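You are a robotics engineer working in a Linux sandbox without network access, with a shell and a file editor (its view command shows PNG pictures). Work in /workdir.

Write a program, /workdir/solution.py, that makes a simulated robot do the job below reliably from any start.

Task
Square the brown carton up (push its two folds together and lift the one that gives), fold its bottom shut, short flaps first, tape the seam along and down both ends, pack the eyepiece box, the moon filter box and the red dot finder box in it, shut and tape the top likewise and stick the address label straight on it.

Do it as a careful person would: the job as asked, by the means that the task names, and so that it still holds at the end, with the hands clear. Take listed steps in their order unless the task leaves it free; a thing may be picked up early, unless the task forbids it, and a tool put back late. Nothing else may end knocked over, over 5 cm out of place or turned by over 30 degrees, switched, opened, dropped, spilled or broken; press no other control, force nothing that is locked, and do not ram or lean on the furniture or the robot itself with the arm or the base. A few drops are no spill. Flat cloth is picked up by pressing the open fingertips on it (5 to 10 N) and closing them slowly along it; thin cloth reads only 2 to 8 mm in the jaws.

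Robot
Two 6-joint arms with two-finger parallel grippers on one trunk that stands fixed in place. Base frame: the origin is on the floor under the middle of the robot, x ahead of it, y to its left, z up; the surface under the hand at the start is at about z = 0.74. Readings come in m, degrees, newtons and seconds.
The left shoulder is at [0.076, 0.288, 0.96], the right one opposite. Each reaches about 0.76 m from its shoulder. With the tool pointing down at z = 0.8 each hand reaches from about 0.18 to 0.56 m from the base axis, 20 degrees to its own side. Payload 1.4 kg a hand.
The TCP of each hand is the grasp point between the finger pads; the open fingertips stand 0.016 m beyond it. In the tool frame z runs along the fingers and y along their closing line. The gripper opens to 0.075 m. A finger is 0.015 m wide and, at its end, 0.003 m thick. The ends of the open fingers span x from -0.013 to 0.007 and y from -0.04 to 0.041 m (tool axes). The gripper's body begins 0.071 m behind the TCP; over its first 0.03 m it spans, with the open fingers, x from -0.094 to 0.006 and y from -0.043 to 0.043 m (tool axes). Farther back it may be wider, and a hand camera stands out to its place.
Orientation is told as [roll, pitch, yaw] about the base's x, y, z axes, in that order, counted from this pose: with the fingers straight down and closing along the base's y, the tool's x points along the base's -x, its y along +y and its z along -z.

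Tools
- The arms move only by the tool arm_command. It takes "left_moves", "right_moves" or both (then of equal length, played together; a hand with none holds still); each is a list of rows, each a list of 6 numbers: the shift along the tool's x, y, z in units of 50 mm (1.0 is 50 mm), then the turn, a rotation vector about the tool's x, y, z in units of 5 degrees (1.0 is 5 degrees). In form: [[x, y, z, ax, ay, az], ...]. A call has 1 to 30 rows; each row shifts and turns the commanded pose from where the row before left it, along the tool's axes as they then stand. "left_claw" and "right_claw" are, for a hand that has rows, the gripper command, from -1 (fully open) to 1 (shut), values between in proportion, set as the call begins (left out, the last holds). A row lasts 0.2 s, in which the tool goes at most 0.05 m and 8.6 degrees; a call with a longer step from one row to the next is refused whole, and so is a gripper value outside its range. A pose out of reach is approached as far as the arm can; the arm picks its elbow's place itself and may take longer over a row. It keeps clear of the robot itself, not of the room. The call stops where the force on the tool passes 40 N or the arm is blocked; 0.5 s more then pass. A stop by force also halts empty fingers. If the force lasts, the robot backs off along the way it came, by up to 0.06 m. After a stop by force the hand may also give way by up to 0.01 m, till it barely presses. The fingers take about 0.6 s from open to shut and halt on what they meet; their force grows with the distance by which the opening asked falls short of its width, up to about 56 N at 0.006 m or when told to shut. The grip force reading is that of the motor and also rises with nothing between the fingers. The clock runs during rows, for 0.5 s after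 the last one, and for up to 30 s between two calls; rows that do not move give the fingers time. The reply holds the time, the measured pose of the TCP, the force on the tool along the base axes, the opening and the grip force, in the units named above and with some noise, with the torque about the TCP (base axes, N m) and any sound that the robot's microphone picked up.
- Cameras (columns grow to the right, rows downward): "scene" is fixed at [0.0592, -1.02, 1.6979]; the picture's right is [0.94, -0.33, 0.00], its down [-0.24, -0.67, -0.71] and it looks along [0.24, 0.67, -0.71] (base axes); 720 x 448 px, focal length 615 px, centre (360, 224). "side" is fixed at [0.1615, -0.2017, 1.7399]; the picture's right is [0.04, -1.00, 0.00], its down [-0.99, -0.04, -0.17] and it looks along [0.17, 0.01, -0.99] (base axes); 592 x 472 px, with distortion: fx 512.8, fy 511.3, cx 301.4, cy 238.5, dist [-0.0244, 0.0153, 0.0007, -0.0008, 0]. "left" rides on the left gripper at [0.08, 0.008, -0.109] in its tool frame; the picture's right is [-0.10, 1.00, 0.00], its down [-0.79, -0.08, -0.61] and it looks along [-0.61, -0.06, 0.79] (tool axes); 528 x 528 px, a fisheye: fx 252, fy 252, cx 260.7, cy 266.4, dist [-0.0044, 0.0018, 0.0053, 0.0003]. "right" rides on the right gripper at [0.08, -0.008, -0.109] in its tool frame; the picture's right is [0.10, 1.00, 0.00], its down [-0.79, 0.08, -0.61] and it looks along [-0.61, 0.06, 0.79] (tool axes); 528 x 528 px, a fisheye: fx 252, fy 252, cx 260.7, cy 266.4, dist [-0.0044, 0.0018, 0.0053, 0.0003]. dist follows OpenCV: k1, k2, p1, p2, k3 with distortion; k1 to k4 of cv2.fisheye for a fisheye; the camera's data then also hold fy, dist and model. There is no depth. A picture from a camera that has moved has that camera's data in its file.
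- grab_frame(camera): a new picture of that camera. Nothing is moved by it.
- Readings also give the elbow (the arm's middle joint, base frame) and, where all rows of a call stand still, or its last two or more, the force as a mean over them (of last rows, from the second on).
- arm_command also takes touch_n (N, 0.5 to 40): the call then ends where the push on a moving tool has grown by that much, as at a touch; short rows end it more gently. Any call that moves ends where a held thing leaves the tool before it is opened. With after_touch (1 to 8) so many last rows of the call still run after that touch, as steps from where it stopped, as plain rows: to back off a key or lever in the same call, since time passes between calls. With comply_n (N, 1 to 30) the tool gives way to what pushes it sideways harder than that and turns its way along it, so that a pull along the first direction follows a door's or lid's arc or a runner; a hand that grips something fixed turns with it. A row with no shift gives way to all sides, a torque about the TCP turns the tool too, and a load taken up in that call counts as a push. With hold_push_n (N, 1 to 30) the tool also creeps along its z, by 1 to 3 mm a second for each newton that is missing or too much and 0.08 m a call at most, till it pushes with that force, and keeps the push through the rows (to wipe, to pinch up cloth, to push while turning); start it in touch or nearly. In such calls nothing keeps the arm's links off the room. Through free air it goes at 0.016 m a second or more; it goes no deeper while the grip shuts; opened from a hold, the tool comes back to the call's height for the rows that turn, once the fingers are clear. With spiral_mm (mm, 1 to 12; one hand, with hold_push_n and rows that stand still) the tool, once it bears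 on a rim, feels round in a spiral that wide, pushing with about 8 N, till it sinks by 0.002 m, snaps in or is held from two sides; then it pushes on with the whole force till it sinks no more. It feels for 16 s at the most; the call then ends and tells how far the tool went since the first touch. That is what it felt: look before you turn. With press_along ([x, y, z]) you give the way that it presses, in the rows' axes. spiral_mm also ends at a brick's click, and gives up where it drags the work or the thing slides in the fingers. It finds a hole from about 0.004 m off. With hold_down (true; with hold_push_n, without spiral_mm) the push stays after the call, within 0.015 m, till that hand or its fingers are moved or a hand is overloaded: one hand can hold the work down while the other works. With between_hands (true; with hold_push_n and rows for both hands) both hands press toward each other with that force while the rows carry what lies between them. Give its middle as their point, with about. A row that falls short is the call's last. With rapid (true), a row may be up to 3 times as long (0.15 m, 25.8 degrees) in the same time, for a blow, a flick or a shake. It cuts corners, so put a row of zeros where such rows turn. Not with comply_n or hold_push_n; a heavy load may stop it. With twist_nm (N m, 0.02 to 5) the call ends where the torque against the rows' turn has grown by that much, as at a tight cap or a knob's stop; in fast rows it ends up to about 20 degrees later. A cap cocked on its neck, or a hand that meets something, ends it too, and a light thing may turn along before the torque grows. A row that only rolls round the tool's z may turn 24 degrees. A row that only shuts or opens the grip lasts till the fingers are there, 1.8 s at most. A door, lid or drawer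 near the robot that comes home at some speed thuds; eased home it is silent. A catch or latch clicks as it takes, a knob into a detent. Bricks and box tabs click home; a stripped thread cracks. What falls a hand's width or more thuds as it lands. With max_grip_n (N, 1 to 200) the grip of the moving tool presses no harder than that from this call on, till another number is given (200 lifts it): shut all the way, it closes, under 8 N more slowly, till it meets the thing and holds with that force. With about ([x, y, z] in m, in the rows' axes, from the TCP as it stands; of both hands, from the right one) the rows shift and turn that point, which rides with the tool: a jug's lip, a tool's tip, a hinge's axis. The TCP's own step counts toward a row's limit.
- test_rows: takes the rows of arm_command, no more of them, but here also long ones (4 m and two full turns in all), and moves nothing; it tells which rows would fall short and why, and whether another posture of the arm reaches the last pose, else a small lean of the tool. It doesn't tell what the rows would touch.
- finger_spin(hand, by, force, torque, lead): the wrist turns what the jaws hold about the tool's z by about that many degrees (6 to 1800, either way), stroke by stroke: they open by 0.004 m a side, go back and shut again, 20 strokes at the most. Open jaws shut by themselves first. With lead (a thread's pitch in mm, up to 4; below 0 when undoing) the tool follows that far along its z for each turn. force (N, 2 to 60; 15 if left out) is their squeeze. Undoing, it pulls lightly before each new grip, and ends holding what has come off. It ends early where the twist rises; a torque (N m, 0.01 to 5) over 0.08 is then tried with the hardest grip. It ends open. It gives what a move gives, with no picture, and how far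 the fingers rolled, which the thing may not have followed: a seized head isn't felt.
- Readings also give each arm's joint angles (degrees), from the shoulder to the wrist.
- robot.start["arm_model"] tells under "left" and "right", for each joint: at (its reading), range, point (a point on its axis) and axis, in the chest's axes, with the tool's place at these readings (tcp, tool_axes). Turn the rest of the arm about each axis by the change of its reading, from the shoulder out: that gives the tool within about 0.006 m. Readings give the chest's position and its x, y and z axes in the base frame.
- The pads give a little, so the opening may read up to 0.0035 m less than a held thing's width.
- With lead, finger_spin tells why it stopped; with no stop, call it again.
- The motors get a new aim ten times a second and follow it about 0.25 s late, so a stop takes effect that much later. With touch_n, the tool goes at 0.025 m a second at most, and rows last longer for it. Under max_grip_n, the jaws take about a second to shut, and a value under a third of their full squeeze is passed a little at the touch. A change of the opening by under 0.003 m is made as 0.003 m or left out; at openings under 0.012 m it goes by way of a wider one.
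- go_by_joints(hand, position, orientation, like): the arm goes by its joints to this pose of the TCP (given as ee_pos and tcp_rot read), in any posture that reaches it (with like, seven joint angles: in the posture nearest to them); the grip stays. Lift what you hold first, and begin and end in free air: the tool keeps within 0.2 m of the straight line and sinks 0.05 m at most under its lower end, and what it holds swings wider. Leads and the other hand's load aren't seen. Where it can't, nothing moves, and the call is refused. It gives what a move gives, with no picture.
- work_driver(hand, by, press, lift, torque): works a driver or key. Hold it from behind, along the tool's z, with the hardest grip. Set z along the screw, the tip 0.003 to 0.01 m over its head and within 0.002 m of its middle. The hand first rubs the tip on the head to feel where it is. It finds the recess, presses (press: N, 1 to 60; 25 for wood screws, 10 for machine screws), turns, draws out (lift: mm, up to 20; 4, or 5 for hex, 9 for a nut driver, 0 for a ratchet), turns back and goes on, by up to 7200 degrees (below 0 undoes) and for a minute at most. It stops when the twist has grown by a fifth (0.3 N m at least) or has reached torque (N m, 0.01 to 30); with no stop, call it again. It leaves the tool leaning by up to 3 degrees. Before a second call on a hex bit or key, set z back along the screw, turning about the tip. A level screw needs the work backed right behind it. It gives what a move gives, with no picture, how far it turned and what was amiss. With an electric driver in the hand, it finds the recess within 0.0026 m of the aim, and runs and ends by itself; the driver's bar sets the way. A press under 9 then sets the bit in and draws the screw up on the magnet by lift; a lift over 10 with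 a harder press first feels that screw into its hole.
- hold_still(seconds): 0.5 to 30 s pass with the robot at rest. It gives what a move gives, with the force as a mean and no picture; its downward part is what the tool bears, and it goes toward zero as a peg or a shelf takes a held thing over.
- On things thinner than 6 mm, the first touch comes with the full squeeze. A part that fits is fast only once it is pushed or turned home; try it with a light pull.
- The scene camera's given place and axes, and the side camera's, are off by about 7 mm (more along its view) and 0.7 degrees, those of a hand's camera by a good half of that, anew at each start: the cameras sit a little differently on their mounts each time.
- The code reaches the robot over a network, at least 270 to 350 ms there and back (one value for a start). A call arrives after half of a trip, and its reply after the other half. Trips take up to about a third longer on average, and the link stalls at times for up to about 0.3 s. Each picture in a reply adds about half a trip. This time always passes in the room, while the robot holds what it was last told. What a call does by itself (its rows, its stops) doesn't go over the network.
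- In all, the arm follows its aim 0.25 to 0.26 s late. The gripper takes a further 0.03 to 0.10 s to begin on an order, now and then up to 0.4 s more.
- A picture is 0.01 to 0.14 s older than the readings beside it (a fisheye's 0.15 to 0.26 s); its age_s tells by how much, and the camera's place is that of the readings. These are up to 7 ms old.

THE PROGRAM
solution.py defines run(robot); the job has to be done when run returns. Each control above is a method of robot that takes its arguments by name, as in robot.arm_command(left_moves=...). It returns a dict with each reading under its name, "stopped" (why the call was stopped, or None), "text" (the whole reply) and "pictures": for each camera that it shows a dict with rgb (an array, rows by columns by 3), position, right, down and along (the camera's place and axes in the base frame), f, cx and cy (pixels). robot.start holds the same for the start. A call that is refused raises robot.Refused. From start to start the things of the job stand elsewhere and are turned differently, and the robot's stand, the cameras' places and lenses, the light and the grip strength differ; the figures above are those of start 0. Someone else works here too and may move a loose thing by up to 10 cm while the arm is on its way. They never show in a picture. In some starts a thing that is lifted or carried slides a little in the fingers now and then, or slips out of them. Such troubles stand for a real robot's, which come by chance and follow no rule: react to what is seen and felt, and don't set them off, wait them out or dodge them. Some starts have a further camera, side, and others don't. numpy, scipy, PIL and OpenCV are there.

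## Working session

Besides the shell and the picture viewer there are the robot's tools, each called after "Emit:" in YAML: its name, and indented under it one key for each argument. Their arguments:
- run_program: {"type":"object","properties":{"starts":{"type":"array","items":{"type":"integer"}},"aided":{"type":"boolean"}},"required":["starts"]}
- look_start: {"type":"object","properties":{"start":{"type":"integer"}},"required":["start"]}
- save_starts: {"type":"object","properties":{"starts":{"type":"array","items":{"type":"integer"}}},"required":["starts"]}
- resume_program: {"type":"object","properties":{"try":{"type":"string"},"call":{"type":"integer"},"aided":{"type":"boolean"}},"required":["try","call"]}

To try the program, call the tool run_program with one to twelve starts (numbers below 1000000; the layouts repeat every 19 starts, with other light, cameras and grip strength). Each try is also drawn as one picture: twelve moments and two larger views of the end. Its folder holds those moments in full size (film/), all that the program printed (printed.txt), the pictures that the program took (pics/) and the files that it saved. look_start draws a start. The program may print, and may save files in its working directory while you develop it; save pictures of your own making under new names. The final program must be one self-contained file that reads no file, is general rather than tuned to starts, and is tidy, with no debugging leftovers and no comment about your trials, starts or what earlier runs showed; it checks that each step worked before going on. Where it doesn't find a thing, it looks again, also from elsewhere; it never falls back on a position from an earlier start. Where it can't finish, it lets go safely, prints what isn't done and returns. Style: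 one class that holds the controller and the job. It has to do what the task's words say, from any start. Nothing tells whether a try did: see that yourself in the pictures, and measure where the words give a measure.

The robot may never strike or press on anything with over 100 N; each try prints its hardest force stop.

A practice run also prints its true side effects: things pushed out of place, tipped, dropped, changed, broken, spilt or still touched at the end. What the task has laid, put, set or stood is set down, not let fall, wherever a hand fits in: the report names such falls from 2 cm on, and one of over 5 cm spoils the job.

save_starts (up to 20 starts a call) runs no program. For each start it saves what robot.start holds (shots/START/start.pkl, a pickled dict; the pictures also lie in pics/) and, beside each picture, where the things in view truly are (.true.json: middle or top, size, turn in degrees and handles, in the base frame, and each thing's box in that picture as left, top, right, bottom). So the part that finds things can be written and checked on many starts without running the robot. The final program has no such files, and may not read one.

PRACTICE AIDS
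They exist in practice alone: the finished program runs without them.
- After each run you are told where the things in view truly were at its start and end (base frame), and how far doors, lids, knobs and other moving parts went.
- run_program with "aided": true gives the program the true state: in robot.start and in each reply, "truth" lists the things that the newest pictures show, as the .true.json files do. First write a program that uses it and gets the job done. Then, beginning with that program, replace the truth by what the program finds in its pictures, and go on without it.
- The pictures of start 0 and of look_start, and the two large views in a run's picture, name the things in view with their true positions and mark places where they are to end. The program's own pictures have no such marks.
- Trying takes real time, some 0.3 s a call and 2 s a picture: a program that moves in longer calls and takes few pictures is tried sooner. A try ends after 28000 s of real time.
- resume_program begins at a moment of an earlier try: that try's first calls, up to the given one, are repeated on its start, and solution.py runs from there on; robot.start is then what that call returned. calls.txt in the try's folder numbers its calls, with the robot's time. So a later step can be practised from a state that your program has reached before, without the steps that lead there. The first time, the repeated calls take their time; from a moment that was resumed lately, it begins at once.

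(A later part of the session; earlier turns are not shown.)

Emit:
run_program:
  starts: [125,127,128,129,134,140]
  aided: true

```text
start 125: the program ran to its end; ended at 1240 s after 617 calls; force stops 0; side effects: none; picture: runs/077_start125/film.png
truly, at the start (base frame, m): eyepiece box middle [0.49, 0.174, 0.771], turned 156.0 degrees; brown carton inside top [0.487, -0.081, 0.818], turned -95.0 degrees; moon filter box middle [0.426, 0.203, 0.761], turned 156.0 degrees; red dot finder box middle [0.362, 0.232, 0.769], turned 156.0 degrees; address label middle [0.611, 0.18, 0.815], turned -111.0 degrees; goods board middle [0.426, 0.203, 0.744], turned 156.0 degrees; brown carton front bottom flap middle [0.443, -0.077, 0.742], turned to 0.0 degrees (shut 90.0, open 0.0); brown carton left bottom flap middle [0.449, -0.047, 0.748], turned to 0.0 degrees (shut 90.0, open 0.0); brown carton back bottom flap middle [0.431, -0.227, 0.751], turned to 0.0 degrees (shut 90.0, open 0.0); brown carton right bottom flap middle [0.432, -0.257, 0.744], turned to -0.0 degrees (shut 90.0, open 0.0); brown carton left wall middle [0.534, -0.054, 0.748], turned to 2.0 degrees (shut 90.0, open 0.0); brown carton back wall middle [0.519, -0.234, 0.751], turned to 178.0 degrees (shut 90.0, open 0.0); brown carton right wall middle [0.517, -0.264, 0.744], turned to 2.0 degrees (shut 90.0, open 0.0); label feeder middle [0.635, 0.171, 0.777], turned -111.0 degrees
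truly, at the end (base frame, m): brown carton middle [0.493, -0.085, 0.792], turned -48.0 degrees; eyepiece box middle [0.415, -0.15, 0.765], turned -48.0 degrees; brown carton inside top [0.436, -0.136, 0.748], turned -48.0 degrees; moon filter box middle [0.441, -0.203, 0.76], turned 134.0 degrees; red dot finder box middle [0.424, -0.139, 0.807], turned 131.0 degrees; address label middle [0.413, -0.161, 0.845], turned -140.0 degrees; goods board middle [0.426, 0.203, 0.744], turned 156.0 degrees; brown carton back top flap middle [0.411, -0.167, 0.843], turned to 90.2 degrees (shut 90.0, open 0.0); brown carton back wall middle [0.382, -0.192, 0.792], turned to 92.5 degrees (shut 90.0, open 0.0); brown carton right top flap middle [0.482, -0.191, 0.839], turned to 90.2 degrees (shut 90.0, open 0.0); brown carton right wall middle [0.509, -0.219, 0.792], turned to 87.5 degrees (shut 90.0, open 0.0); red tape gun middle [0.528, -0.507, 0.769], turned -4.0 degrees; brown carton front top flap middle [0.464, -0.111, 0.843], turned to 90.3 degrees (shut 90.0, open 0.0); brown carton left top flap middle [0.393, -0.086, 0.835], turned to 96.3 degrees (shut 90.0, open 0.0); brown carton back bottom flap middle [0.411, -0.167, 0.742], turned to 90.0 degrees (shut 90.0, open 0.0); brown carton left wall middle [0.366, -0.059, 0.792], turned to 87.5 degrees (shut 90.0, open 0.0)
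truly, parts that move: brown carton front bottom flap turns from 90 (shut) to 0 (open) degrees: 0 at the start, -2.4 to 90.4 on the way, 90 at the end; brown carton left bottom flap turns from 90 (shut) to 0 (open) degrees: 0 at the start, 0 to 150.7 on the way, 89.7 at the end; brown carton back bottom flap turns from 90 (shut) to 0 (open) degrees: 0 at the start, -10 to 90.4 on the way, 90 at the end; brown carton right bottom flap turns from 90 (shut) to 0 (open) degrees: -0 at the start, -0 to 150.7 on the way, 89.7 at the end; brown carton left wall turns from 90 (shut) to 0 (open) degrees: 2 at the start, 2 to 135 on the way, 87.5 at the end; brown carton back wall turns from 90 (shut) to 0 (open) degrees: 178 at the start, 45 to 178 on the way, 92.5 at the end; brown carton right wall turns from 90 (shut) to 0 (open) degrees: 2 at the start, 2 to 135 on the way, 87.5 at the end; brown carton right top flap turns from 90 (shut) to 0 (open) degrees: -0 at the start, -0 to 145 on the way, 90.2 at the end
Trying to pack the moon filter box: the moon filter box does not show in the carton.
   at 329
  label sc0.87 skew -1.6 at -1,34,53 true skew -2.0 z844,846
stage 17 calls 617 cpu 245 wall 1432

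start 127: the program ran to its end; ended at 1147 s after 572 calls; force stops 0; side effects: parcel left top is still touched; picture: runs/077_start127/film.png
truly, at the start (base frame, m): brown carton middle [0.44, -0.17, 0.742], turned -90.0 degrees; eyepiece box middle [0.452, 0.251, 0.771], turned -148.0 degrees; brown carton inside top [0.395, -0.17, 0.818], turned -90.0 degrees; moon filter box middle [0.393, 0.213, 0.761], turned -148.0 degrees; red dot finder box middle [0.334, 0.175, 0.769], turned -148.0 degrees; address label middle [0.564, 0.11, 0.815], turned -90.0 degrees; brown carton left bottom flap middle [0.355, -0.14, 0.748], turned to 0.0 degrees (shut 90.0, open 0.0); brown carton front bottom flap middle [0.351, -0.17, 0.742], turned to 0.0 degrees (shut 90.0, open 0.0); brown carton left wall middle [0.44, -0.14, 0.748], turned to 2.0 degrees (shut 90.0, open 0.0); brown carton back bottom flap middle [0.351, -0.32, 0.751], turned to 0.0 degrees (shut 90.0, open 0.0); brown carton back wall middle [0.44, -0.32, 0.751], turned to 178.0 degrees (shut 90.0, open 0.0); brown carton left top flap middle [0.525, -0.14, 0.748], turned to 0.0 degrees (shut 90.0, open 0.0); brown carton front top flap middle [0.529, -0.17, 0.742], turned to 0.0 degrees (shut 90.0, open 0.0); brown carton right bottom flap middle [0.355, -0.35, 0.744], turned to -0.0 degrees (shut 90.0, open 0.0); brown carton right wall middle [0.44, -0.35, 0.744], turned to 2.0 degrees (shut 90.0, open 0.0); goods board middle [0.393, 0.213, 0.744], turned -148.0 degrees
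truly, at the end (base frame, m): brown carton middle [0.458, -0.07, 0.793], turned -49.0 degrees; eyepiece box middle [0.414, -0.099, 0.766], turned 132.0 degrees; brown carton inside top [0.401, -0.12, 0.748], turned -49.0 degrees; moon filter box middle [0.472, -0.126, 0.773], turned 40.0 degrees; red dot finder box middle [0.407, -0.102, 0.808], turned 133.0 degrees; address label middle [0.564, 0.11, 0.815], turned -90.0 degrees; brown carton left top flap middle [0.352, -0.063, 0.815], turned to 128.5 degrees (shut 90.0, open 0.0); brown carton left wall middle [0.332, -0.041, 0.792], turned to 88.4 degrees (shut 90.0, open 0.0); brown carton left bottom flap middle [0.358, -0.069, 0.746], turned to 89.7 degrees (shut 90.0, open 0.0); brown carton right top flap middle [0.447, -0.175, 0.851], turned to 73.8 degrees (shut 90.0, open 0.0); brown carton back top flap middle [0.344, -0.173, 0.882], turned to -0.4 degrees (shut 90.0, open 0.0); brown carton back wall middle [0.345, -0.174, 0.793], turned to 91.6 degrees (shut 90.0, open 0.0); brown carton front bottom flap middle [0.43, -0.095, 0.742], turned to 90.0 degrees (shut 90.0, open 0.0); brown carton back bottom flap middle [0.374, -0.149, 0.742], turned to 90.0 degrees (shut 90.0, open 0.0); brown carton front top flap middle [0.458, -0.07, 0.882], turned to 0.9 degrees (shut 90.0, open 0.0); brown carton right wall middle [0.471, -0.203, 0.793], turned to 88.4 degrees (shut 90.0, open 0.0)
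truly, parts that move: brown carton left bottom flap turns from 90 (shut) to 0 (open) degrees: 0 at the start, 0 to 149.9 on the way, 89.7 at the end; brown carton front bottom flap turns from 90 (shut) to 0 (open) degrees: 0 at the start, -2.1 to 90.4 on the way, 90 at the end; brown carton left wall turns from 90 (shut) to 0 (open) degrees: 2 at the start, 2 to 135 on the way, 88.4 at the end; brown carton back bottom flap turns from 90 (shut) to 0 (open) degrees: 0 at the start, -10.3 to 90.3 on the way, 90 at the end; brown carton back wall turns from 90 (shut) to 0 (open) degrees: 178 at the start, 45 to 178 on the way, 91.6 at the end; brown carton left top flap turns from 90 (shut) to 0 (open) degrees: 0 at the start, 0 to 172 on the way, 128.5 at the end; brown carton front top flap turns from 90 (shut) to 0 (open) degrees: 0 at the start, -2.6 to 1.8 on the way, 0.9 at the end; brown carton right bottom flap turns from 90 (shut) to 0 (open) degrees: -0 at the start, -0 to 147.2 on the way, 89.7 at the end
Trying to pack the moon filter box: the moon filter box slipped out of the fingers.
   at 304
Trying to fold the short top flaps: a flap sprang back.
   at 439
Trying to fold the short top flaps: a flap sprang back.
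   at 482
Trying to fold the short top flaps: a flap sprang back.
   at 530
Trying to fold the short top flaps: no free way was found for the hands.
   at 564
Trying to fold the short top flaps: no free way was found for the hands.
   at 566
Trying to fold the short top flaps: no free way was found for the hands.
   at 568
Trying to fold the short top flaps: no free way was found for the hands.
   at 570
UNFINISHED 11 fold the short top flaps
stage 10 calls 572 cpu 224 wall 1299

start 128: the program ran to its end; ended at 187 s after 93 calls; force stops 0; side effects: none; picture: runs/077_start128/film.png
truly, at the start (base frame, m): brown carton middle [0.34, -0.12, 0.742], turned -90.0 degrees; eyepiece box middle [0.376, 0.163, 0.771], turned 178.0 degrees; brown carton inside top [0.295, -0.12, 0.818], turned -90.0 degrees; moon filter box middle [0.306, 0.165, 0.761], turned 178.0 degrees; red dot finder box middle [0.236, 0.167, 0.769], turned 178.0 degrees; address label middle [0.464, 0.16, 0.815], turned -90.0 degrees; brown carton left wall middle [0.34, -0.09, 0.748], turned to 2.0 degrees (shut 90.0, open 0.0); goods board middle [0.306, 0.165, 0.744], turned 178.0 degrees; brown carton left bottom flap middle [0.255, -0.09, 0.748], turned to 0.0 degrees (shut 90.0, open 0.0); brown carton front bottom flap middle [0.251, -0.12, 0.742], turned to 0.0 degrees (shut 90.0, open 0.0); brown carton left top flap middle [0.425, -0.09, 0.748], turned to 0.0 degrees (shut 90.0, open 0.0); brown carton front top flap middle [0.429, -0.12, 0.742], turned to 0.0 degrees (shut 90.0, open 0.0); brown carton back wall middle [0.34, -0.27, 0.751], turned to 178.0 degrees (shut 90.0, open 0.0); brown carton back bottom flap middle [0.251, -0.27, 0.751],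 turned to 0.0 degrees (shut 90.0, open 0.0); label feeder middle [0.49, 0.16, 0.777], turned -90.0 degrees; brown carton right wall middle [0.34, -0.3, 0.744], turned to 2.0 degrees (shut 90.0, open 0.0)
truly, at the end (base frame, m): brown carton middle [0.328, -0.178, 0.742], turned -92.0 degrees; eyepiece box middle [0.376, 0.163, 0.771], turned 178.0 degrees; brown carton inside top [0.284, -0.176, 0.818], turned -92.0 degrees; moon filter box middle [0.306, 0.165, 0.761], turned 178.0 degrees; red dot finder box middle [0.236, 0.167, 0.769], turned 178.0 degrees; address label middle [0.464, 0.16, 0.815], turned -90.0 degrees; brown carton back bottom flap middle [0.239, -0.18, 0.895], turned to 0.0 degrees (shut 90.0, open 0.0); brown carton left bottom flap middle [0.246, -0.071, 0.819], turned to -0.0 degrees (shut 90.0, open 0.0); brown carton back wall middle [0.328, -0.183, 0.895], turned to 92.1 degrees (shut 90.0, open 0.0); brown carton left wall middle [0.331, -0.073, 0.819], turned to 87.9 degrees (shut 90.0, open 0.0); brown carton back top flap middle [0.417, -0.185, 0.895], turned to 0.0 degrees (shut 90.0, open 0.0); brown carton right bottom flap middle [0.24, -0.285, 0.818], turned to 0.1 degrees (shut 90.0, open 0.0); brown carton left top flap middle [0.416, -0.076, 0.819], turned to -0.0 degrees (shut 90.0, open 0.0); brown carton right wall middle [0.325, -0.287, 0.819], turned to 87.9 degrees (shut 90.0, open 0.0); brown carton front bottom flap middle [0.239, -0.175, 0.742], turned to 0.3 degrees (shut 90.0, open 0.0); brown carton right top flap middle [0.41, -0.289, 0.818], turned to -0.0 degrees (shut 90.0, open 0.0)
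truly, parts that move: brown carton left wall turns from 90 (shut) to 0 (open) degrees: 2 at the start, 2 to 135 on the way, 87.9 at the end; brown carton left bottom flap turns from 90 (shut) to 0 (open) degrees: 0 at the start, 0 to 0 on the way, -0 at the end; brown carton front bottom flap turns from 90 (shut) to 0 (open) degrees: 0 at the start, 0 to 0.3 on the way, 0.3 at the end; brown carton left top flap turns from 90 (shut) to 0 (open) degrees: 0 at the start, 0 to 0 on the way, -0 at the end; brown carton front top flap turns from 90 (shut) to 0 (open) degrees: 0 at the start, 0 to 0.1 on the way, 0.1 at the end; brown carton back wall turns from 90 (shut) to 0 (open) degrees: 178 at the start, 45 to 178 on the way, 92.1 at the end; brown carton back bottom flap turns from 90 (shut) to 0 (open) degrees: 0 at the start, 0 to 0 on the way, 0 at the end; brown carton right wall turns from 90 (shut) to 0 (open) degrees: 2 at the start, 2 to 135 on the way, 87.9 at the end
Trying to stand it bottom up: the hands were stopped on their way.
   at 49
Trying to stand it bottom up: a hand did not get to its place.
   at 64
Trying to stand it bottom up: there is no place where the hands can get at the work.
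   at 72
Trying to stand it bottom up: there is no place where the hands can get at the work.
   at 77
Trying to stand it bottom up: there is no place where the hands can get at the work.
   at 82
Trying to stand it bottom up: there is no place where the hands can get at the work.
   at 87
Trying to stand it bottom up: there is no place where the hands can get at the work.
   at 92
UNFINISHED 2 stand it bottom up
stage 1 calls 93 cpu 63 wall 220

start 129: the program ran to its end; ended at 1168 s after 598 calls; force stops 0; side effects: none; picture: runs/077_start129/film.png
truly, at the start (base frame, m): brown carton middle [0.296, -0.172, 0.742], turned -90.0 degrees; eyepiece box middle [0.279, -0.009, 0.771], turned 77.0 degrees; brown carton inside top [0.251, -0.171, 0.818], turned -90.0 degrees; moon filter box middle [0.295, 0.059, 0.761], turned 77.0 degrees; red dot finder box middle [0.31, 0.127, 0.769], turned 77.0 degrees; address label middle [0.464, 0.139, 0.815], turned -77.0 degrees; brown carton left top flap middle [0.381, -0.142, 0.748], turned to 0.0 degrees (shut 90.0, open 0.0); brown carton front top flap middle [0.385, -0.172, 0.742], turned to 0.0 degrees (shut 90.0, open 0.0); brown carton left wall middle [0.296, -0.141, 0.748], turned to 2.0 degrees (shut 90.0, open 0.0); brown carton back top flap middle [0.384, -0.322, 0.751], turned to 0.0 degrees (shut 90.0, open 0.0); brown carton back wall middle [0.295, -0.321, 0.751], turned to 178.0 degrees (shut 90.0, open 0.0); brown carton left bottom flap middle [0.211, -0.141, 0.748], turned to 0.0 degrees (shut 90.0, open 0.0); brown carton front bottom flap middle [0.207, -0.171, 0.742], turned to 0.0 degrees (shut 90.0, open 0.0); goods board middle [0.295, 0.059, 0.744], turned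 77.0 degrees; brown carton right top flap middle [0.38, -0.352, 0.744], turned to -0.0 degrees (shut 90.0, open 0.0); brown carton right wall middle [0.295, -0.352, 0.744], turned to 2.0 degrees (shut 90.0, open 0.0)
truly, at the end (base frame, m): brown carton middle [0.451, -0.1, 0.792], turned -51.0 degrees; eyepiece box middle [0.408, -0.126, 0.765], turned -50.0 degrees; brown carton inside top [0.391, -0.149, 0.748], turned -51.0 degrees; moon filter box middle [0.463, -0.165, 0.76], turned -52.0 degrees; red dot finder box middle [0.404, -0.136, 0.807], turned -51.0 degrees; address label middle [0.464, 0.139, 0.815], turned -77.0 degrees; brown carton left top flap middle [0.326, -0.068, 0.878], turned to 1.4 degrees (shut 90.0, open 0.0); brown carton back top flap middle [0.337, -0.199, 0.881], turned to 4.6 degrees (shut 90.0, open 0.0); brown carton front top flap middle [0.451, -0.101, 0.881], turned to 1.1 degrees (shut 90.0, open 0.0); brown carton right top flap middle [0.46, -0.232, 0.878], turned to 1.4 degrees (shut 90.0, open 0.0); brown carton left wall middle [0.325, -0.068, 0.793], turned to 88.2 degrees (shut 90.0, open 0.0); brown carton back wall middle [0.335, -0.201, 0.793], turned to 91.8 degrees (shut 90.0, open 0.0); brown carton left bottom flap middle [0.35, -0.097, 0.746], turned to 89.7 degrees (shut 90.0, open 0.0); brown carton right wall middle [0.46, -0.233, 0.793], turned to 88.2 degrees (shut 90.0, open 0.0); goods board middle [0.288, 0.081, 0.744], turned 78.0 degrees; brown carton front bottom flap middle [0.421, -0.125, 0.742], turned to 89.9 degrees (shut 90.0, open 0.0)
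truly, parts that move: brown carton left top flap turns from 90 (shut) to 0 (open) degrees: 0 at the start, -2.9 to 2.5 on the way, 1.4 at the end; brown carton front top flap turns from 90 (shut) to 0 (open) degrees: 0 at the start, -2.5 to 3.4 on the way, 1.1 at the end; brown carton left wall turns from 90 (shut) to 0 (open) degrees: 2 at the start, 2 to 135 on the way, 88.2 at the end; brown carton back top flap turns from 90 (shut) to 0 (open) degrees: 0 at the start, -1 to 7.2 on the way, 4.6 at the end; brown carton back wall turns from 90 (shut) to 0 (open) degrees: 178 at the start, 45 to 178 on the way, 91.8 at the end; brown carton left bottom flap turns from 90 (shut) to 0 (open) degrees: 0 at the start, -0.7 to 153.6 on the way, 89.7 at the end; brown carton front bottom flap turns from 90 (shut) to 0 (open) degrees: 0 at the start, -5.4 to 90.4 on the way, 89.9 at the end; brown carton right top flap turns from 90 (shut) to 0 (open) degrees: -0 at the start, -0 to 2.4 on the way, 1.4 at the end
UNFIN no look 38 face
UNFIN no look 180 face
Trying to lay it down: the carton does not lie yet.
   at 272
Trying to lay it down: the carton does not lie yet.
   at 291
Trying to fold the short top flaps: a flap sprang back.
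   at 462
Trying to fold the short top flaps: a flap sprang back.
   at 481
Trying to fold the short top flaps: a flap sprang back.
   at 500
Trying to fold the short top flaps: a flap sprang back.
   at 521
Trying to fold the short top flaps: a flap sprang back.
   at 540
Trying to fold the short top flaps: a flap sprang back.
   at 577
Trying to fold the short top flaps: a flap sprang back.
   at 597
UNFINISHED 11 fold the short top flaps
stage 10 calls 598 cpu 225 wall 1300

start 134: the program ran to its end; ended at 1581 s after 813 calls; force stops 0; side effects: none; picture: runs/077_start134/film.png
truly, at the start (base frame, m): brown carton middle [0.409, -0.209, 0.742], turned -77.0 degrees; eyepiece box middle [0.487, 0.023, 0.771], turned 121.0 degrees; brown carton inside top [0.366, -0.219, 0.818], turned -77.0 degrees; moon filter box middle [0.451, 0.083, 0.761], turned 121.0 degrees; red dot finder box middle [0.415, 0.143, 0.769], turned 121.0 degrees; address label middle [0.626, 0.132, 0.815], turned -101.0 degrees; brown carton left bottom flap middle [0.32, -0.199, 0.748], turned to 0.0 degrees (shut 90.0, open 0.0); brown carton front bottom flap middle [0.323, -0.229, 0.742], turned to 0.0 degrees (shut 90.0, open 0.0); brown carton left wall middle [0.403, -0.18, 0.748], turned to 2.0 degrees (shut 90.0, open 0.0); goods board middle [0.451, 0.083, 0.744], turned 121.0 degrees; brown carton left top flap middle [0.485, -0.161, 0.748], turned to 0.0 degrees (shut 90.0, open 0.0); brown carton front top flap middle [0.496, -0.19, 0.742], turned to 0.0 degrees (shut 90.0, open 0.0); brown carton back bottom flap middle [0.356, -0.375, 0.751], turned to 0.0 degrees (shut 90.0, open 0.0); brown carton back wall middle [0.443, -0.356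, 0.751], turned to 178.0 degrees (shut 90.0, open 0.0); brown carton right wall middle [0.449, -0.385, 0.744], turned to 2.0 degrees (shut 90.0, open 0.0); brown carton back top flap middle [0.529, -0.336, 0.751], turned to 0.0 degrees (shut 90.0, open 0.0)
truly, at the end (base frame, m): brown carton middle [0.475, -0.16, 0.792], turned -57.0 degrees; eyepiece box middle [0.397, -0.209, 0.765], turned -59.0 degrees; brown carton inside top [0.411, -0.202, 0.748], turned -57.0 degrees; moon filter box middle [0.402, -0.272, 0.76], turned 123.0 degrees; red dot finder box middle [0.403, -0.214, 0.807], turned 120.0 degrees; address label middle [0.397, -0.204, 0.845], turned -146.0 degrees; brown carton back top flap middle [0.38, -0.226, 0.843], turned to 90.2 degrees (shut 90.0, open 0.0); brown carton right top flap middle [0.449, -0.261, 0.839], turned to 89.9 degrees (shut 90.0, open 0.0); brown carton back wall middle [0.348, -0.247, 0.792], turned to 91.4 degrees (shut 90.0, open 0.0); brown carton right wall middle [0.47, -0.293, 0.792], turned to 88.6 degrees (shut 90.0, open 0.0); brown carton front top flap middle [0.443, -0.181, 0.843], turned to 90.2 degrees (shut 90.0, open 0.0); brown carton left top flap middle [0.375, -0.145, 0.839], turned to 89.9 degrees (shut 90.0, open 0.0); brown carton back bottom flap middle [0.38, -0.226, 0.742], turned to 90.0 degrees (shut 90.0, open 0.0); goods board middle [0.451, 0.083, 0.744], turned 121.0 degrees; red tape gun middle [0.522, -0.511, 0.769], turned -10.0 degrees; brown carton left wall middle [0.353, -0.114, 0.792], turned to 88.6 degrees (shut 90.0, open 0.0)
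truly, parts that move: brown carton left bottom flap turns from 90 (shut) to 0 (open) degrees: 0 at the start, 0 to 146.4 on the way, 89.7 at the end; brown carton front bottom flap turns from 90 (shut) to 0 (open) degrees: 0 at the start, -3.4 to 90.3 on the way, 90 at the end; brown carton left wall turns from 90 (shut) to 0 (open) degrees: 2 at the start, 2 to 135 on the way, 88.6 at the end; brown carton left top flap turns from 90 (shut) to 0 (open) degrees: 0 at the start, 0 to 146.4 on the way, 89.9 at the end; brown carton front top flap turns from 90 (shut) to 0 (open) degrees: 0 at the start, -3 to 90.3 on the way, 90.2 at the end; brown carton back bottom flap turns from 90 (shut) to 0 (open) degrees: 0 at the start, -5.8 to 90.3 on the way, 90 at the end; brown carton back wall turns from 90 (shut) to 0 (open) degrees: 178 at the start, 45 to 178 on the way, 91.4 at the end; brown carton right wall turns from 90 (shut) to 0 (open) degrees: 2 at the start, 2 to 135 on the way, 88.6 at the end
UNFIN no look 232 face
UNFIN no look 235 face
Trying to pack the eyepiece box: there is no place where the hands can get at the work.
   at 338
Trying to pack the eyepiece box: a hand did not get to its place.
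   at 386
Trying to pack the eyepiece box: a hand did not get to its place.
   at 420
Trying to pack the moon filter box: the moon filter box does not show in the carton.
   at 488
Trying to pack the red dot finder box: a place is out of reach.
   at 526
  label sc0.64 skew 0.2 at 9,10,53 true skew 1.0 z845,845
stage 17 calls 813 cpu 270 wall 1769

start 140: the program ran to its end; ended at 1269 s after 621 calls; force stops 0; side effects: moon filter box was let fall 2 cm into its place; picture: runs/077_start140/film.png
truly, at the start (base frame, m): brown carton middle [0.497, -0.099, 0.742], turned -75.0 degrees; eyepiece box middle [0.462, 0.297, 0.771], turned -101.0 degrees; brown carton inside top [0.454, -0.11, 0.818], turned -75.0 degrees; moon filter box middle [0.449, 0.228, 0.761], turned -101.0 degrees; red dot finder box middle [0.436, 0.159, 0.769], turned -101.0 degrees; address label middle [0.611, 0.139, 0.815], turned -60.0 degrees; brown carton left bottom flap middle [0.407, -0.092, 0.748], turned to 0.0 degrees (shut 90.0, open 0.0); brown carton front bottom flap middle [0.411, -0.122, 0.742], turned to 0.0 degrees (shut 90.0, open 0.0); goods board middle [0.449, 0.228, 0.744], turned -101.0 degrees; brown carton left wall middle [0.489, -0.07, 0.748], turned to 2.0 degrees (shut 90.0, open 0.0); brown carton back bottom flap middle [0.449, -0.267, 0.751], turned to 0.0 degrees (shut 90.0, open 0.0); brown carton left top flap middle [0.571, -0.048, 0.748], turned to 0.0 degrees (shut 90.0, open 0.0); brown carton right bottom flap middle [0.461, -0.295, 0.744], turned to -0.0 degrees (shut 90.0, open 0.0); brown carton back wall middle [0.535, -0.244, 0.751], turned to 178.0 degrees (shut 90.0, open 0.0); brown carton front top flap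 middle [0.583, -0.076, 0.742], turned to 0.0 degrees (shut 90.0, open 0.0); label feeder middle [0.633, 0.152, 0.777], turned -60.0 degrees
truly, at the end (base frame, m): brown carton middle [0.531, -0.031, 0.792], turned -42.0 degrees; eyepiece box middle [0.485, -0.071, 0.765], turned 139.0 degrees; brown carton inside top [0.48, -0.088, 0.748], turned -42.0 degrees; moon filter box middle [0.545, -0.093, 0.76], turned 139.0 degrees; red dot finder box middle [0.483, -0.081, 0.807], turned 139.0 degrees; address label middle [0.459, -0.102, 0.845], turned -132.0 degrees; goods board middle [0.449, 0.228, 0.744], turned -101.0 degrees; brown carton back top flap middle [0.455, -0.118, 0.843], turned to 90.1 degrees (shut 90.0, open 0.0); brown carton back wall middle [0.43, -0.146, 0.792], turned to 90.6 degrees (shut 90.0, open 0.0); brown carton left top flap middle [0.43, -0.042, 0.839], turned to 90.2 degrees (shut 90.0, open 0.0); brown carton left wall middle [0.401, -0.017, 0.792], turned to 89.4 degrees (shut 90.0, open 0.0); red tape gun middle [0.562, -0.51, 0.769], turned 0.0 degrees; brown carton right top flap middle [0.531, -0.135, 0.839], turned to 89.8 degrees (shut 90.0, open 0.0); brown carton right wall middle [0.56, -0.16, 0.792], turned to 89.4 degrees (shut 90.0, open 0.0); brown carton front top flap middle [0.506, -0.059, 0.843], turned to 90.0 degrees (shut 90.0, open 0.0); label feeder middle [0.633, 0.152, 0.777], turned -60.0 degrees
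truly, parts that move: brown carton left bottom flap turns from 90 (shut) to 0 (open) degrees: 0 at the start, -0.2 to 156.2 on the way, 91.2 at the end; brown carton front bottom flap turns from 90 (shut) to 0 (open) degrees: 0 at the start, -3.1 to 90.6 on the way, 90 at the end; brown carton left wall turns from 90 (shut) to 0 (open) degrees: 2 at the start, 2 to 135 on the way, 89.4 at the end; brown carton back bottom flap turns from 90 (shut) to 0 (open) degrees: 0 at the start, -6.1 to 90.5 on the way, 90 at the end; brown carton left top flap turns from 90 (shut) to 0 (open) degrees: 0 at the start, -0.2 to 149.2 on the way, 90.2 at the end; brown carton right bottom flap turns from 90 (shut) to 0 (open) degrees: -0 at the start, -0 to 146.1 on the way, 89.7 at the end; brown carton back wall turns from 90 (shut) to 0 (open) degrees: 178 at the start, 45 to 178 on the way, 90.6 at the end; brown carton front top flap turns from 90 (shut) to 0 (open) degrees: 0 at the start, -3.1 to 90.3 on the way, 90 at the end
  label sc0.91 skew 0.3 at 5,24,53 true skew 0.0 z845,845
stage 17 calls 621 cpu 298 wall 1525
```

```bash
cd /workdir; cat tools/t.sh; ls runs/077_start128 runs/077_start128/my | head -60; tools/t.sh 077_start128 44 72 230
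```

```text
#!/bin/sh
# t.sh RUN_start FROM TO : trace lines between two call numbers
awk -v a=$2 -v b=$3 '{ if (match($0,/^\[[0-9]+\]/)) n=substr($0,2,RLENGTH-2)+0; if (n>=a && n<=b) print }' /workdir/runs/$1/trace.txt | sed 's/ w0//g; s/-0\b/0/g' | cut -c1-${4:-190}
runs/077_start128:
calls.txt
film
film.png
log.pkl
my
pics
printed.txt
solution.py
state16.pkl
state23.pkl
state35.pkl
state45.pkl
state57.pkl
state72.pkl
state77.pkl
state82.pkl
state87.pkl
state92.pkl
trace.txt

runs/077_start128/my:
002_left.pkl
002_left.png
003_right.pkl
003_right.png
005_left.pkl
005_left.png
006_right.pkl
006_right.png
008_left.pkl
008_left.png
009_right.pkl
009_right.png
011_left.pkl
011_left.png
012_right.pkl
012_right.png
014_left.pkl
014_left.png
015_right.pkl
015_right.png
016_scene.pkl
016_scene.png
021_left.pkl
021_left.png
022_right.pkl
022_right.png
023_scene.pkl
023_scene.png
033_left.pkl
033_left.png
034_right.pkl
034_right.png
035_scene.pkl
035_scene.png
043_left.pkl
043_left.png
044_right.pkl
044_right.png
[46] 127 travel |l 367,-28,988 e1,2,0 F-1,1,0 |r 330,-405,1028 e-3,-3,-4 F-1,0,0 
[47] 132 travel |l 184,-130,927 e4,-4,13 F0,0,1 w45 |r 330,-405,1028 e-3,-3,-3 F-1,0,0 
     > left hand out of reach, approached as far as the arm can: row 21 (row 21: the arm would meet the robot's body; short by 0.004 m and 1.0 degrees)
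[48] 133 travel |l 184,-130,927 e4,-4,13 F0,0,0 w45 |r 330,-403,1028 e0,-3,-4 F-1,0,-1 
     > left hand out of reach, approached as far as the arm can: row 1 (row 1: the arm would meet the robot's body; short by 0.014 m and 3.0 degrees)
[49] 134 travel |l 184,-130,927 e4,-3,13 F1,-1,0 w45 |r 330,-399,1034 e0,1,2 F-2,-1,-2 
     > left hand out of reach, approached as far as the arm can: row 1 (row 1: the arm would meet the robot's body; short by 0.015 m and 3.0 degrees)
  let go at 49
[50] 135 let_go |l 184,-130,927 e18,-12,-43 F0,0,1 w45 |r 328,-397,1051 e3,-5,-36 F-2,0,-1 
     > left hand out of reach, approached as far as the arm can: row 1 (row 1: the arm would meet the robot's body; short by 0.017 m and 0.0 degrees)
[51] 136 let_go |l 184,-130,927 e18,-9,-47 F1,0,1 w45 |r 327,-394,1063 e2,-2,-24 F0,0,-1 
     > left hand out of reach, approached as far as the arm can: row 1 (row 1: the arm would meet the robot's body; short by 0.017 m and 0.0 degrees)
[52] 138 travel |l 199,-83,985 e-5,1,-13 F0,-2,0 w45 |r 237,-189,1040 e3,-2,2 F0,1,0 
  track 57 sc54 at 331,-176,818 y-92 err 3,4,0 y0.3 W85/88 fl 0,0,0,0 {} guess 1,2,0 y0
  57 stand_ l29.3/t28a-0c0 r0.9/t36a129c-161
[58] 146 travel |l 185,-129,923 e4,2,5 F2,3,0 w45 |r 329,-399,1028 e-4,3,-3 F0,0,0 
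[59] 147 close_ |l 185,-129,924 e4,2,5 F0,2,1 w45 |r 329,-399,1028 e-4,3,-3 F-2,0,-1 
[60] 148 close_ |l 185,-129,923 e6,2,8 F1,2,1 w45 |r 329,-399,1028 e-4,3,-3 F-1,0,-1 
     > the left forearm leant on something, up to 5 N
[61] 149 close_ |l 185,-129,923 e9,2,11 F1,0,2 w45 |r 329,-399,1028 e-4,3,-3 F0,0,-1 
     > left hand out of reach, approached as far as the arm can: row 1 (row 1: the arm would meet the robot's body; short by 0.004 m and 0.0 degrees)
[62] 151 close_ |l 198,-131,907 e-25,-4,15 F0,-1,1 w45 |r 329,-399,1028 e-4,3,-3 F-1,0,-1 
     > left hand out of reach, approached as far as the arm can: row 4 (row 4: the arm would meet the robot's body; short by 0.008 m and 0.0 degrees)
[63] 152 close_ |l 198,-131,907 e-49,-5,14 F0,0,1 w45 |r 329,-399,1028 e-4,3,-3 F-1,1,-1 
     > left hand out of reach, approached as far as the arm can: row 1 (row 1: the arm would meet the robot's body; short by 0.008 m and 0.0 degrees)
[64] 153 close_ |l 198,-131,907 e-61,-5,13 F-1,0,0 w45 |r 329,-399,1028 e-4,3,-3 F-1,0,0 
     > left hand out of reach, approached as far as the arm can: row 1 (row 1: the arm would meet the robot's body; short by 0.01 m and 0.0 degrees)
  let go at 64
[65] 154 let_go |l 188,-120,927 e8,-1,-21 F0,-2,-1 w45 |r 320,-389,1078 e-3,1,-2 F-1,0,-2 
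     > left hand out of reach, approached as far as the arm can: row 3 (row 3: the arm would meet the robot's body; short by 0.007 m and 0.0 degrees)
     > the left forearm leant on something, up to 6 N
[66] 155 let_go |l 188,-119,926 e9,4,-26 F0,-2,-1 w45 |r 322,-389,1080 e-1,0,0 F-1,-1,-1 
     > left hand out of reach, approached as far as the arm can: row 1 (row 1: the arm would meet the robot's body; short by 0.013 m and 1.0 degrees)
     > the left forearm leant on something, up to 4 N
[67] 158 travel |l 199,-81,999 e-7,1,1 F1,0,-1 w45 |r 248,-186,1044 e2,-3,1 F0,1,0 
     > the left forearm leant on something, up to 4 N
  track 72 sc58 at 332,-177,818 y-92 err 4,3,0 y0.2 W85/88 fl 0,0,0,0 {} guess 1,-1,0 y0
  let go at 72
```

```bash
cd /workdir; cat src/f_control.py
```

```text
# ---------------------------------------------------------------- the controller and the job

FAST, STEADY, GENTLE = 0.24, 0.09, 0.045
FLEX = vec(0.18, 0.07, 0.05, 0.07, 0.25, 0.2)  # By this share of its lag a loaded joint stays behind its reading.
JOINT_FRICTION = np.radians([0.22, 0.55, 0.55, 0.45, 0.4, 0.4])
SURVEY = (((0.33, 0.2, 1.02), (0, -10, 0)), ((0.42, 0.25, 0.96), (0, 0, 0)), ((0.4, 0.15, 1.0), (-40, -20, 0)),
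          ((0.38, 0.1, 1.0), (-30, -15, 20)), ((0.4, 0.1, 1.0), (-85, -45, 0)))
SIDES = {LEFT: vec(-0.3, 1, 1.1), RIGHT: vec(0.1, -1, 1.1)}
OTHER_SIDES = {LEFT: vec(-0.6, 0.5, 1.3), RIGHT: vec(-0.7, -0.6, 1.2)}
ABOVE = {LEFT: Z, RIGHT: SIDES[RIGHT]}

Load = namedtuple("Load", "name hand origin opening")


class Unfinished(Exception):
    """A step that could not be done."""


class Job:
    def __init__(self, robot):
        self.robot, self.reading = robot, robot.start
        self.calibration = Calibration()
        self.hands = {name: Hand(name, self.calibration, OPEN) for name in HANDS}
        self.aim = {name: self.read_joints(name) for name in HANDS}
        self.play = {name: np.zeros(6) for name in HANDS}
        self.things = {name: Thing(parts, (0.15, 0.41, TABLE)) for name, parts in (("table", table_parts), ("wall", wall_parts))}
        self.sounds, self.astray, self.load, self.gun_home, self.packed = "", set(), None, None, []
        self.begun, self.failed, self.best_stations = (), (), {}
        self.scene_eye = vec(*robot.start["pictures"]["scene"]["position"])

    # ------------------------------------------------------------ moving

    def call(self, control, **arguments):
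        try:
            reply = getattr(self.robot, control)(**arguments)
        except self.robot.Refused as refusal:
            raise Unfinished(f"the robot refused {control}: {refusal}") from refusal
        self.reading, self.sounds = {**self.reading, **reply}, self.sounds + reply.get("heard", "")
        return reply

    def read_joints(self, name):
        axes = Rotation.from_euler("xyz", self.reading[f"{name}_tcp_rot"], degrees=True).as_matrix() @ TOOL_DOWN
        return inverse(name, vec(*self.reading[f"{name}_ee_pos"]), axes)

    def joints(self, name):
        return self.read_joints(name) + self.calibration.offsets(name)

    def arm(self, name):
        return forward(name, self.joints(name))

    def spheres(self, name):
        return self.hands[name].spheres(self.joints(name))

    def boxes(self, *but):
        return TRUNK + [box for name, thing in self.things.items() if name not in but for box in thing.boxes]

    def move(self, paths, speed=FAST, rest=0, **options):
        """Leads the tools straight from one set of joint angles to the next. Returns whether nothing stopped them."""
        if not all(np.isfinite(path).all() for path in paths.values()):
            raise Unfinished("a place is out of reach")
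        poses, aims = {}, {}
        for name, path in paths.items():
            aims[name] = [self.aim[name]]
            for order in self.hands[name].order(np.array(path)):
                change = order - aims[name][-1] + self.play[name]
                self.play[name] = np.clip(self.play[name] + 2 * change, -JOINT_FRICTION, JOINT_FRICTION)
                aims[name].append(order + self.play[name])
            poses[name] = forward(name, np.array(aims[name]))
        spin = min(42, 15 + 150 * speed)
        times = np.max([np.maximum(norm(np.diff(arm.tcp, axis=0)) / speed, apart(arm.axes[1:], arm.axes[:-1]) / spin)
                        for arm in poses.values()], 0)
        times = np.r_[0, np.cumsum(times + 1e-6)]
        ticks = np.r_[np.linspace(0, times[-1], int(times[-1] / 0.2) + 2), [times[-1]] * rest]
        rows = {}
        for name, arm in poses.items():
            tcp, axes = interp1d(times, arm.tcp, axis=0)(ticks), Slerp(times, Rotation.from_matrix(arm.axes))(ticks)
            rows[name] = np.hstack([axes[:-1].inv().apply(np.diff(tcp, axis=0)) / 0.05,
                                    (axes[:-1].inv() * axes[1:]).as_rotvec(degrees=True) / 5])
            self.aim[name] = aims[name][-1]
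        for first in range(0, len(ticks) - 1, 30):
            moves = {f"{name}_moves": rows[name][first:first + 30].tolist() for name in paths}
            claws = {f"{name}_claw": 1 if self.hands[name].held else 1 - 2 * self.hands[name].width / OPEN for name in paths}
            reply = self.call("arm_command", **moves, **claws, **options)
            ended = reply["stopped"] or "out of reach" in reply["text"]
            if ended:
                self.astray.update(HANDS if reply["stopped"] else paths)
                self.aim.update({name: self.read_joints(name) for name in (HANDS if reply["stopped"] else paths)})
            self.check_hold()
            if ended:
                return False
        return True

    def check_hold(self):
        """Ends the step if the load has slipped out of the fingers, and notes that it lies somewhere below them."""
        if self.load and self.reading[f"{self.load.hand}_grip_width"] < self.hands[self.load.hand].width - 0.008:
            (name, hand, origin, opening), self.load = self.load, None
            arm = self.arm(hand)
            self.things[name] = origin.changed(slice(2), (arm.tcp + arm.axes @ self.hands[hand].held.centre)[:2])
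            self.hands[hand] = self.hands[hand].set(opening)
            raise Unfinished(f"the {name} slipped out of the fingers")

    def routes(self, goals):
        """Moves that bring the hands to their goals through free air: together if they can, else one by one."""
        boxes = self.boxes()
        for care, order in itertools.product(((0.025, 0.2), (0.008, 0.22), (0.008, 0.4)), itertools.permutations(goals)):
            now, paths = {name: self.joints(name) for name in HANDS}, {}
            for name in order:
                other = OTHER[name]
                path = route(self.hands[name], now[name], goals[name], boxes, self.hands[other].spheres(now[other]), *care)
                if path is None:
                    break
                paths[name], now[name] = resampled(path, 30), goals[name]
            else:
                if len(paths) == 2:
                    gaps = between_spheres(*(self.hands[name].spheres(path) for name, path in paths.items())).min(1)
                    if gaps.min() > min(0.03, gaps[0] - 0.003, gaps[-1] - 0.003):
                        return [paths]
                return [{name: path} for name, path in paths.items()]
        raise Unfinished("no free way was found for the hands")

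    def travel(self, goals, rest=0):
        for _ in range(3):
            if all(self.move({name: path[1:] for name, path in paths.items()}, rest=rest) for paths in self.routes(goals)):
                for name in self.astray & set(goals):  # After a stop the commanded pose is known only roughly.
                    self.astray.remove(name)
                    aim = forward(name, self.aim[name])
                    angles = Rotation.from_matrix(aim.axes @ TOOL_DOWN).as_euler("xyz", degrees=True)
                    self.call("go_by_joints", hand=name, position=aim.tcp.tolist(), orientation=angles.tolist())
                return
        raise Unfinished("the hands were stopped on their way")

    def plan(self, *reaches, but=(), beside=False):
        """Plans the reaches among all things but the named ones and, if asked, beside the other hand as it stands."""
        parked = [self.spheres(OTHER[reaches[0].hand.name])] if beside else []
        for reach in reaches:
            reach.prefer(self.joints(reach.hand.name))
            reach.shun(self.failed)
        return plan(reaches, self.boxes(*but), parked)

    def approach(self, reaches, rest=0):
        """Brings the hands of planned reaches to their first steps."""
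        if any(reach.axes is None for reach in reaches):
            raise Unfinished("the hands cannot get at the work")
        self.hands.update({reach.hand.name: reach.hand for reach in reaches})
        self.travel({reach.hand.name: reach.joints(reach.steps[0])[0] for reach in reaches}, rest)

    def begin(self, *reaches):
        """Begins a piece of work, and keeps its reaches in mind in case it fails."""
        self.begun = reaches
        self.approach(reaches)

    def where(self, reach, step, flex=0):
        """Where the point is that the hand is to bring to the step."""
        name = reach.hand.name
        arm = forward(name, self.joints(name) - flex * (self.aim[name] - self.read_joints(name)))
        return arm.tcp + reach.working_point(step, arm.axes)

    def follow(self, steps, speed=GENTLE, gain=0.0, rest=0, **options):
        """Takes each reach through its steps; with a gain, makes up for that share of the miss from then on."""
        done = self.move({reach.hand.name: [reach.joints(step)[1] for step in path] for reach, path in steps.items()},
                         speed, rest, **options)
        for reach, path in steps.items():
            reach.bias = np.clip(reach.bias + np.dot(gain, path[-1].point - self.where(reach, path[-1])), -0.03, 0.03)
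        return done

    def close_in(self, steps, speed=GENTLE, within=0.0025):
        """Brings each reach to its step in free air and returns the largest miss that is left."""
        for _ in range(3):
            self.follow({reach: [step] for reach, step in steps.items()}, speed, gain=0.8)
            miss = max(norm(step.point - self.where(reach, step)) for reach, step in steps.items())
            if miss < within:
                break
        return miss

    def settle(self, steps, speed=GENTLE):
        if self.close_in(steps, speed) > 0.012:
            raise Unfinished("a hand did not get to its place")

    def feel(self, steps, speed=0.035):
        """Presses on each step's place and, along the force, takes where the hand comes to rest for that place."""
        self.follow({reach: [step] for reach, step in steps.items()}, speed)
        for reach, step in steps.items():
            way = unit(step.force)
            reach.bias = reach.bias + way * dot(self.where(reach, step) - step.point - reach.bias, way)

    def withdraw(self, shifts, speed=0.12):
        """Shifts hands from where they are, with no push left in them."""
        goals = {name: inverse(name, self.arm(name).tcp + shift, self.arm(name).axes) for name, shift in shifts.items()}
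        for _ in range(2):
            if self.move({name: [goal] for name, goal in goals.items() if np.isfinite(goal).all()}, speed):
                return

    def carry_on(self, reaches, first, last=None, speed=GENTLE, **options):
        return self.follow({reach: reach.steps[first:last] for reach in reaches}, speed, **options)

    # ------------------------------------------------------------ looking

    def view(self, camera):
        picture = self.call("grab_frame", camera=camera)["pictures"][camera]
        view = View(camera, picture, self.read_joints(camera) if camera in HANDS else None)
        view.readings = {name: (self.hands[name], self.read_joints(name)) for name in HANDS}
        return view

    def sight(self, views):
        sight = Sight(views, self.calibration)
        for view in sight.views:
            spheres = [hand.spheres(joints + self.calibration.offsets(name)) for name, (hand, joints) in view.readings.items()]
            view.mask(*(np.concatenate(column) for column in zip(*spheres)))
        return sight

    def face(self, target, sides, away):
        """Turns the hands' cameras to the target, as nearly as can be from the given sides."""
        at, reaches = vec(0.04, 0, away), []
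        for name, side in sides.items():
            toward = ANY @ unit(vec(0.08, 0, -0.109) - at)
            reaches.append(Reach(self.hands[name], [Step(target)], ANY, 12 * (1 - toward @ unit(side)), at, 0.03))
            reaches[-1].prefer(self.joints(name))
        line = Rotation.align_vectors([self.scene_eye - target], [X])[0].as_matrix()
        parked = [self.spheres(name) for name in HANDS if name not in sides]
        for clear in ([Box(target + 0.3 * line[:, 0], vec(0.3, 0.04, 0.04), line)], []):
            if plan(reaches, self.boxes() + clear, parked) < FEASIBLE:
                self.approach(reaches, rest=1)
                return

    def look(self, target, sides=SIDES, away=0.21):
        self.face(target, sides, away)
        return self.glance(sides)

    def glance(self, names=HANDS):
        return self.sight([self.view(camera) for camera in (*names, "scene")])

    def find_things(self, sight):
        """Each thing as the pictures show it, with the share of its outline that was found."""
        found = {name: self.find_box(sight, name) for name in GOODS}
        red = sight.spot("red", 0.03, (0.15, -0.7, 0.79), (0.7, -0.25, 0.79))
        for name, guess, spans in (
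                ("board", Thing(solid, found["moon filter box"][0].centre * (X + Y) + (TABLE + BOARD[2] / 2) * Z,
                                found["eyepiece box"][0].yaw, shape=BOARD), (0.016, 0.016, 10)),
                ("gun", Thing(gun_parts, (red[0] + 0.03, red[1], TABLE + 0.029), colour="red"), (0.11, 0.06, 30)),
                ("feeder", Thing(feeder_parts, (0.55, 0.18, TABLE + 0.075), -90, colour="white"), (0.15, 0.18, 45)),
                ("sign", Thing(sign_parts, (0.65, -0.15, TABLE), colour="white"), (0.15, 0.2, 0)),
                ("carton", Thing(carton_parts, (0.42, -0.2, GROUND + 0.0026), -80, 0, 90, [2] + [0] * 8), (0.15, 0.15, 30))):
            found[name] = sight.locate([guess], spans, others=[box for thing, _ in found.values() for box in thing.boxes])
        return found

    @staticmethod
    def find_box(sight, name):
        size, colour = GOODS[name]
        z = TABLE + BOARD[2] + size[2] / 2
        place = sight.spot(colour, 0.02, (0.15, -0.15, z), (0.65, 0.5, z))
        return sight.locate([Thing(solid, place, shape=size, colour=colour)], (0.016, 0.016, 90), count=2)

    def find_table(self, sight):
        """Finds the table's front edge and its end at the wall, which lie at about the same distances from the card."""
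        table = Thing(table_parts, self.things["sign"].centre + vec(-0.385, 0.64, 0))
        for index in (0, 1):
            table = sight.scan(table, index, table.state[index] + np.arange(-0.06, 0.06, 0.004), self.boxes("table", "wall"))
        self.things.update(table=table, wall=Thing(wall_parts, table.centre))

    def survey(self):
        """Looks at the table from several places, finds all things and calibrates the arms by what they saw."""
        for shift in (ZERO, vec(-0.04, 0.03, 0.04)):
            views = []
            for position, (yaw, pitch, roll) in SURVEY:
                self.travel({name: inverse(name, (position + shift) * vec(1, side, 1) + 0.07 * (side - 1) * Y,
                                           turn(Z, side * yaw) @ turn(Y, pitch) @ turn(X, side * roll) @ TOOL_DOWN)
                             for name, side in SIDE.items()}, rest=1)
                views += [self.view(name) for name in HANDS]
            for name in HANDS:
                self.calibration.learn_mounting([view for view in views if view.name == name])
            sight = self.sight(views + [self.view("scene")])
            sight.tie()
            found = self.find_things(sight)
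            things, scores = sight.fit([thing for thing, _ in found.values()], [ON_TABLE] * len(found),
                                       reaches=(8, 6, 4, 3, 2, 2), keep=True)
            if min(scores) > 0.4:
                sight.teach(self.calibration)
                self.things.update(zip(found, things))
                self.find_table(sight)
                return
        raise Unfinished("not all things were found on the table")

    def find_carton(self, sight, guesses, spans, scans):
        others, lies, opened = self.boxes("carton", "table"), guesses[0].state[5] > 0, len(guesses) > 1 or guesses[0].state[CORNER] > 15
        spread = np.r_[ON_TABLE + (0, 0, 0.005 * (lies and opened), 0), 0, 0, 5 * opened, [0 if lies else 3] * 8]
        carton, score = sight.locate(guesses, spans, spread, others, 5 if len(guesses) > 1 else 2)
        if scans:
            for index, values in scans:
                carton = sight.scan(carton, index, values, others)
            (carton,), (score,) = sight.fit([carton], [spread], others)
        if lies:
            corner = np.clip(carton.state[CORNER], 2, 135)
            carton = carton.changed([2, CORNER], (GROUND + WIDTH / 2 * sin(corner), corner))
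        return carton, score

    def track(self, *guesses, scans=(), instead=None, sides=SIDES, away=0.21):
        """Finds the carton near one of the guesses, or else as it is instead; scans holds (index, values) for unsure angles."""
        self.carton = guesses[0]
        for sides, least, turned in ((sides, 0.46, 35), (OTHER_SIDES, 0.38, 90)):
            sight, fits = self.look(self.carton.centre + 0.03 * Z, sides, away), []
            for spans in ((0.035, 0.035, 10), (0.14, 0.14, turned)):
                fits += [self.find_carton(sight, guesses, spans, scans)] + [self.find_carton(sight, [each], spans, ()) for each in [instead] if each]
                carton, score = max(fits, key=lambda pair: pair[1])
                if score > 0.5:
                    break
            if score > least:
                self.carton = carton
                return sight
        raise Unfinished("the carton was lost from sight")

    def find(self, name, hand):
        """Finds a loose thing anew: near where it was, or else anywhere around."""
        thing, others = self.things[name], self.boxes(name, "table")
        for sides, least in (({hand: SIDES[hand]}, 0.42), (OTHER_SIDES, 0.33), (ABOVE, 0.3)):
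            sight, spread = self.look(thing.centre, sides, 0.17), ON_TABLE + (0, 0, 0.004 * (name in GOODS and len(sides) > 1), 0)
            fits = [sight.locate([thing], (0.028, 0.028, 25), spread, others)]
            if fits[0][1] < 0.6:
                fits += [sight.locate([guess], (0.13, 0.13, 90), spread, others, 5) for guess in resting(thing)]
            found, score = max(fits, key=lambda pair: pair[1])
            if score > least:
                if len(sides) > 1 or norm(found.centre - thing.centre) < 0.03:
                    self.things[name] = found
                    return
                thing = found
        raise Unfinished(f"the {name} was lost from sight")

    def aim_at(self, name, reach):
        """Looks at a thing from the first step of the reach, and fits the reach to where its hand sees the thing."""
        self.settle({reach: reach.steps[0]})
        thing, sight, others = self.things[name], self.glance([reach.hand.name]), self.boxes(name, "table")
        found, score = sight.locate([thing], (0.014, 0.014, 6), others=others, count=2)
        if score < 0.45:
            found, score = max((found, score), sight.locate([thing], (0.11, 0.11, 20), others=others), key=lambda pair: pair[1])
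        if score < 0.3 or norm(found.centre - thing.centre) > 0.025 or abs(found.yaw - thing.yaw) > 12:
            raise Unfinished(f"the {name} is no longer where it was")
        reach.move_with(thing, found)
        return found

    @property
    def carton(self):
        return self.things["carton"]

    @carton.setter
    def carton(self, carton):
        self.things["carton"] = carton
```

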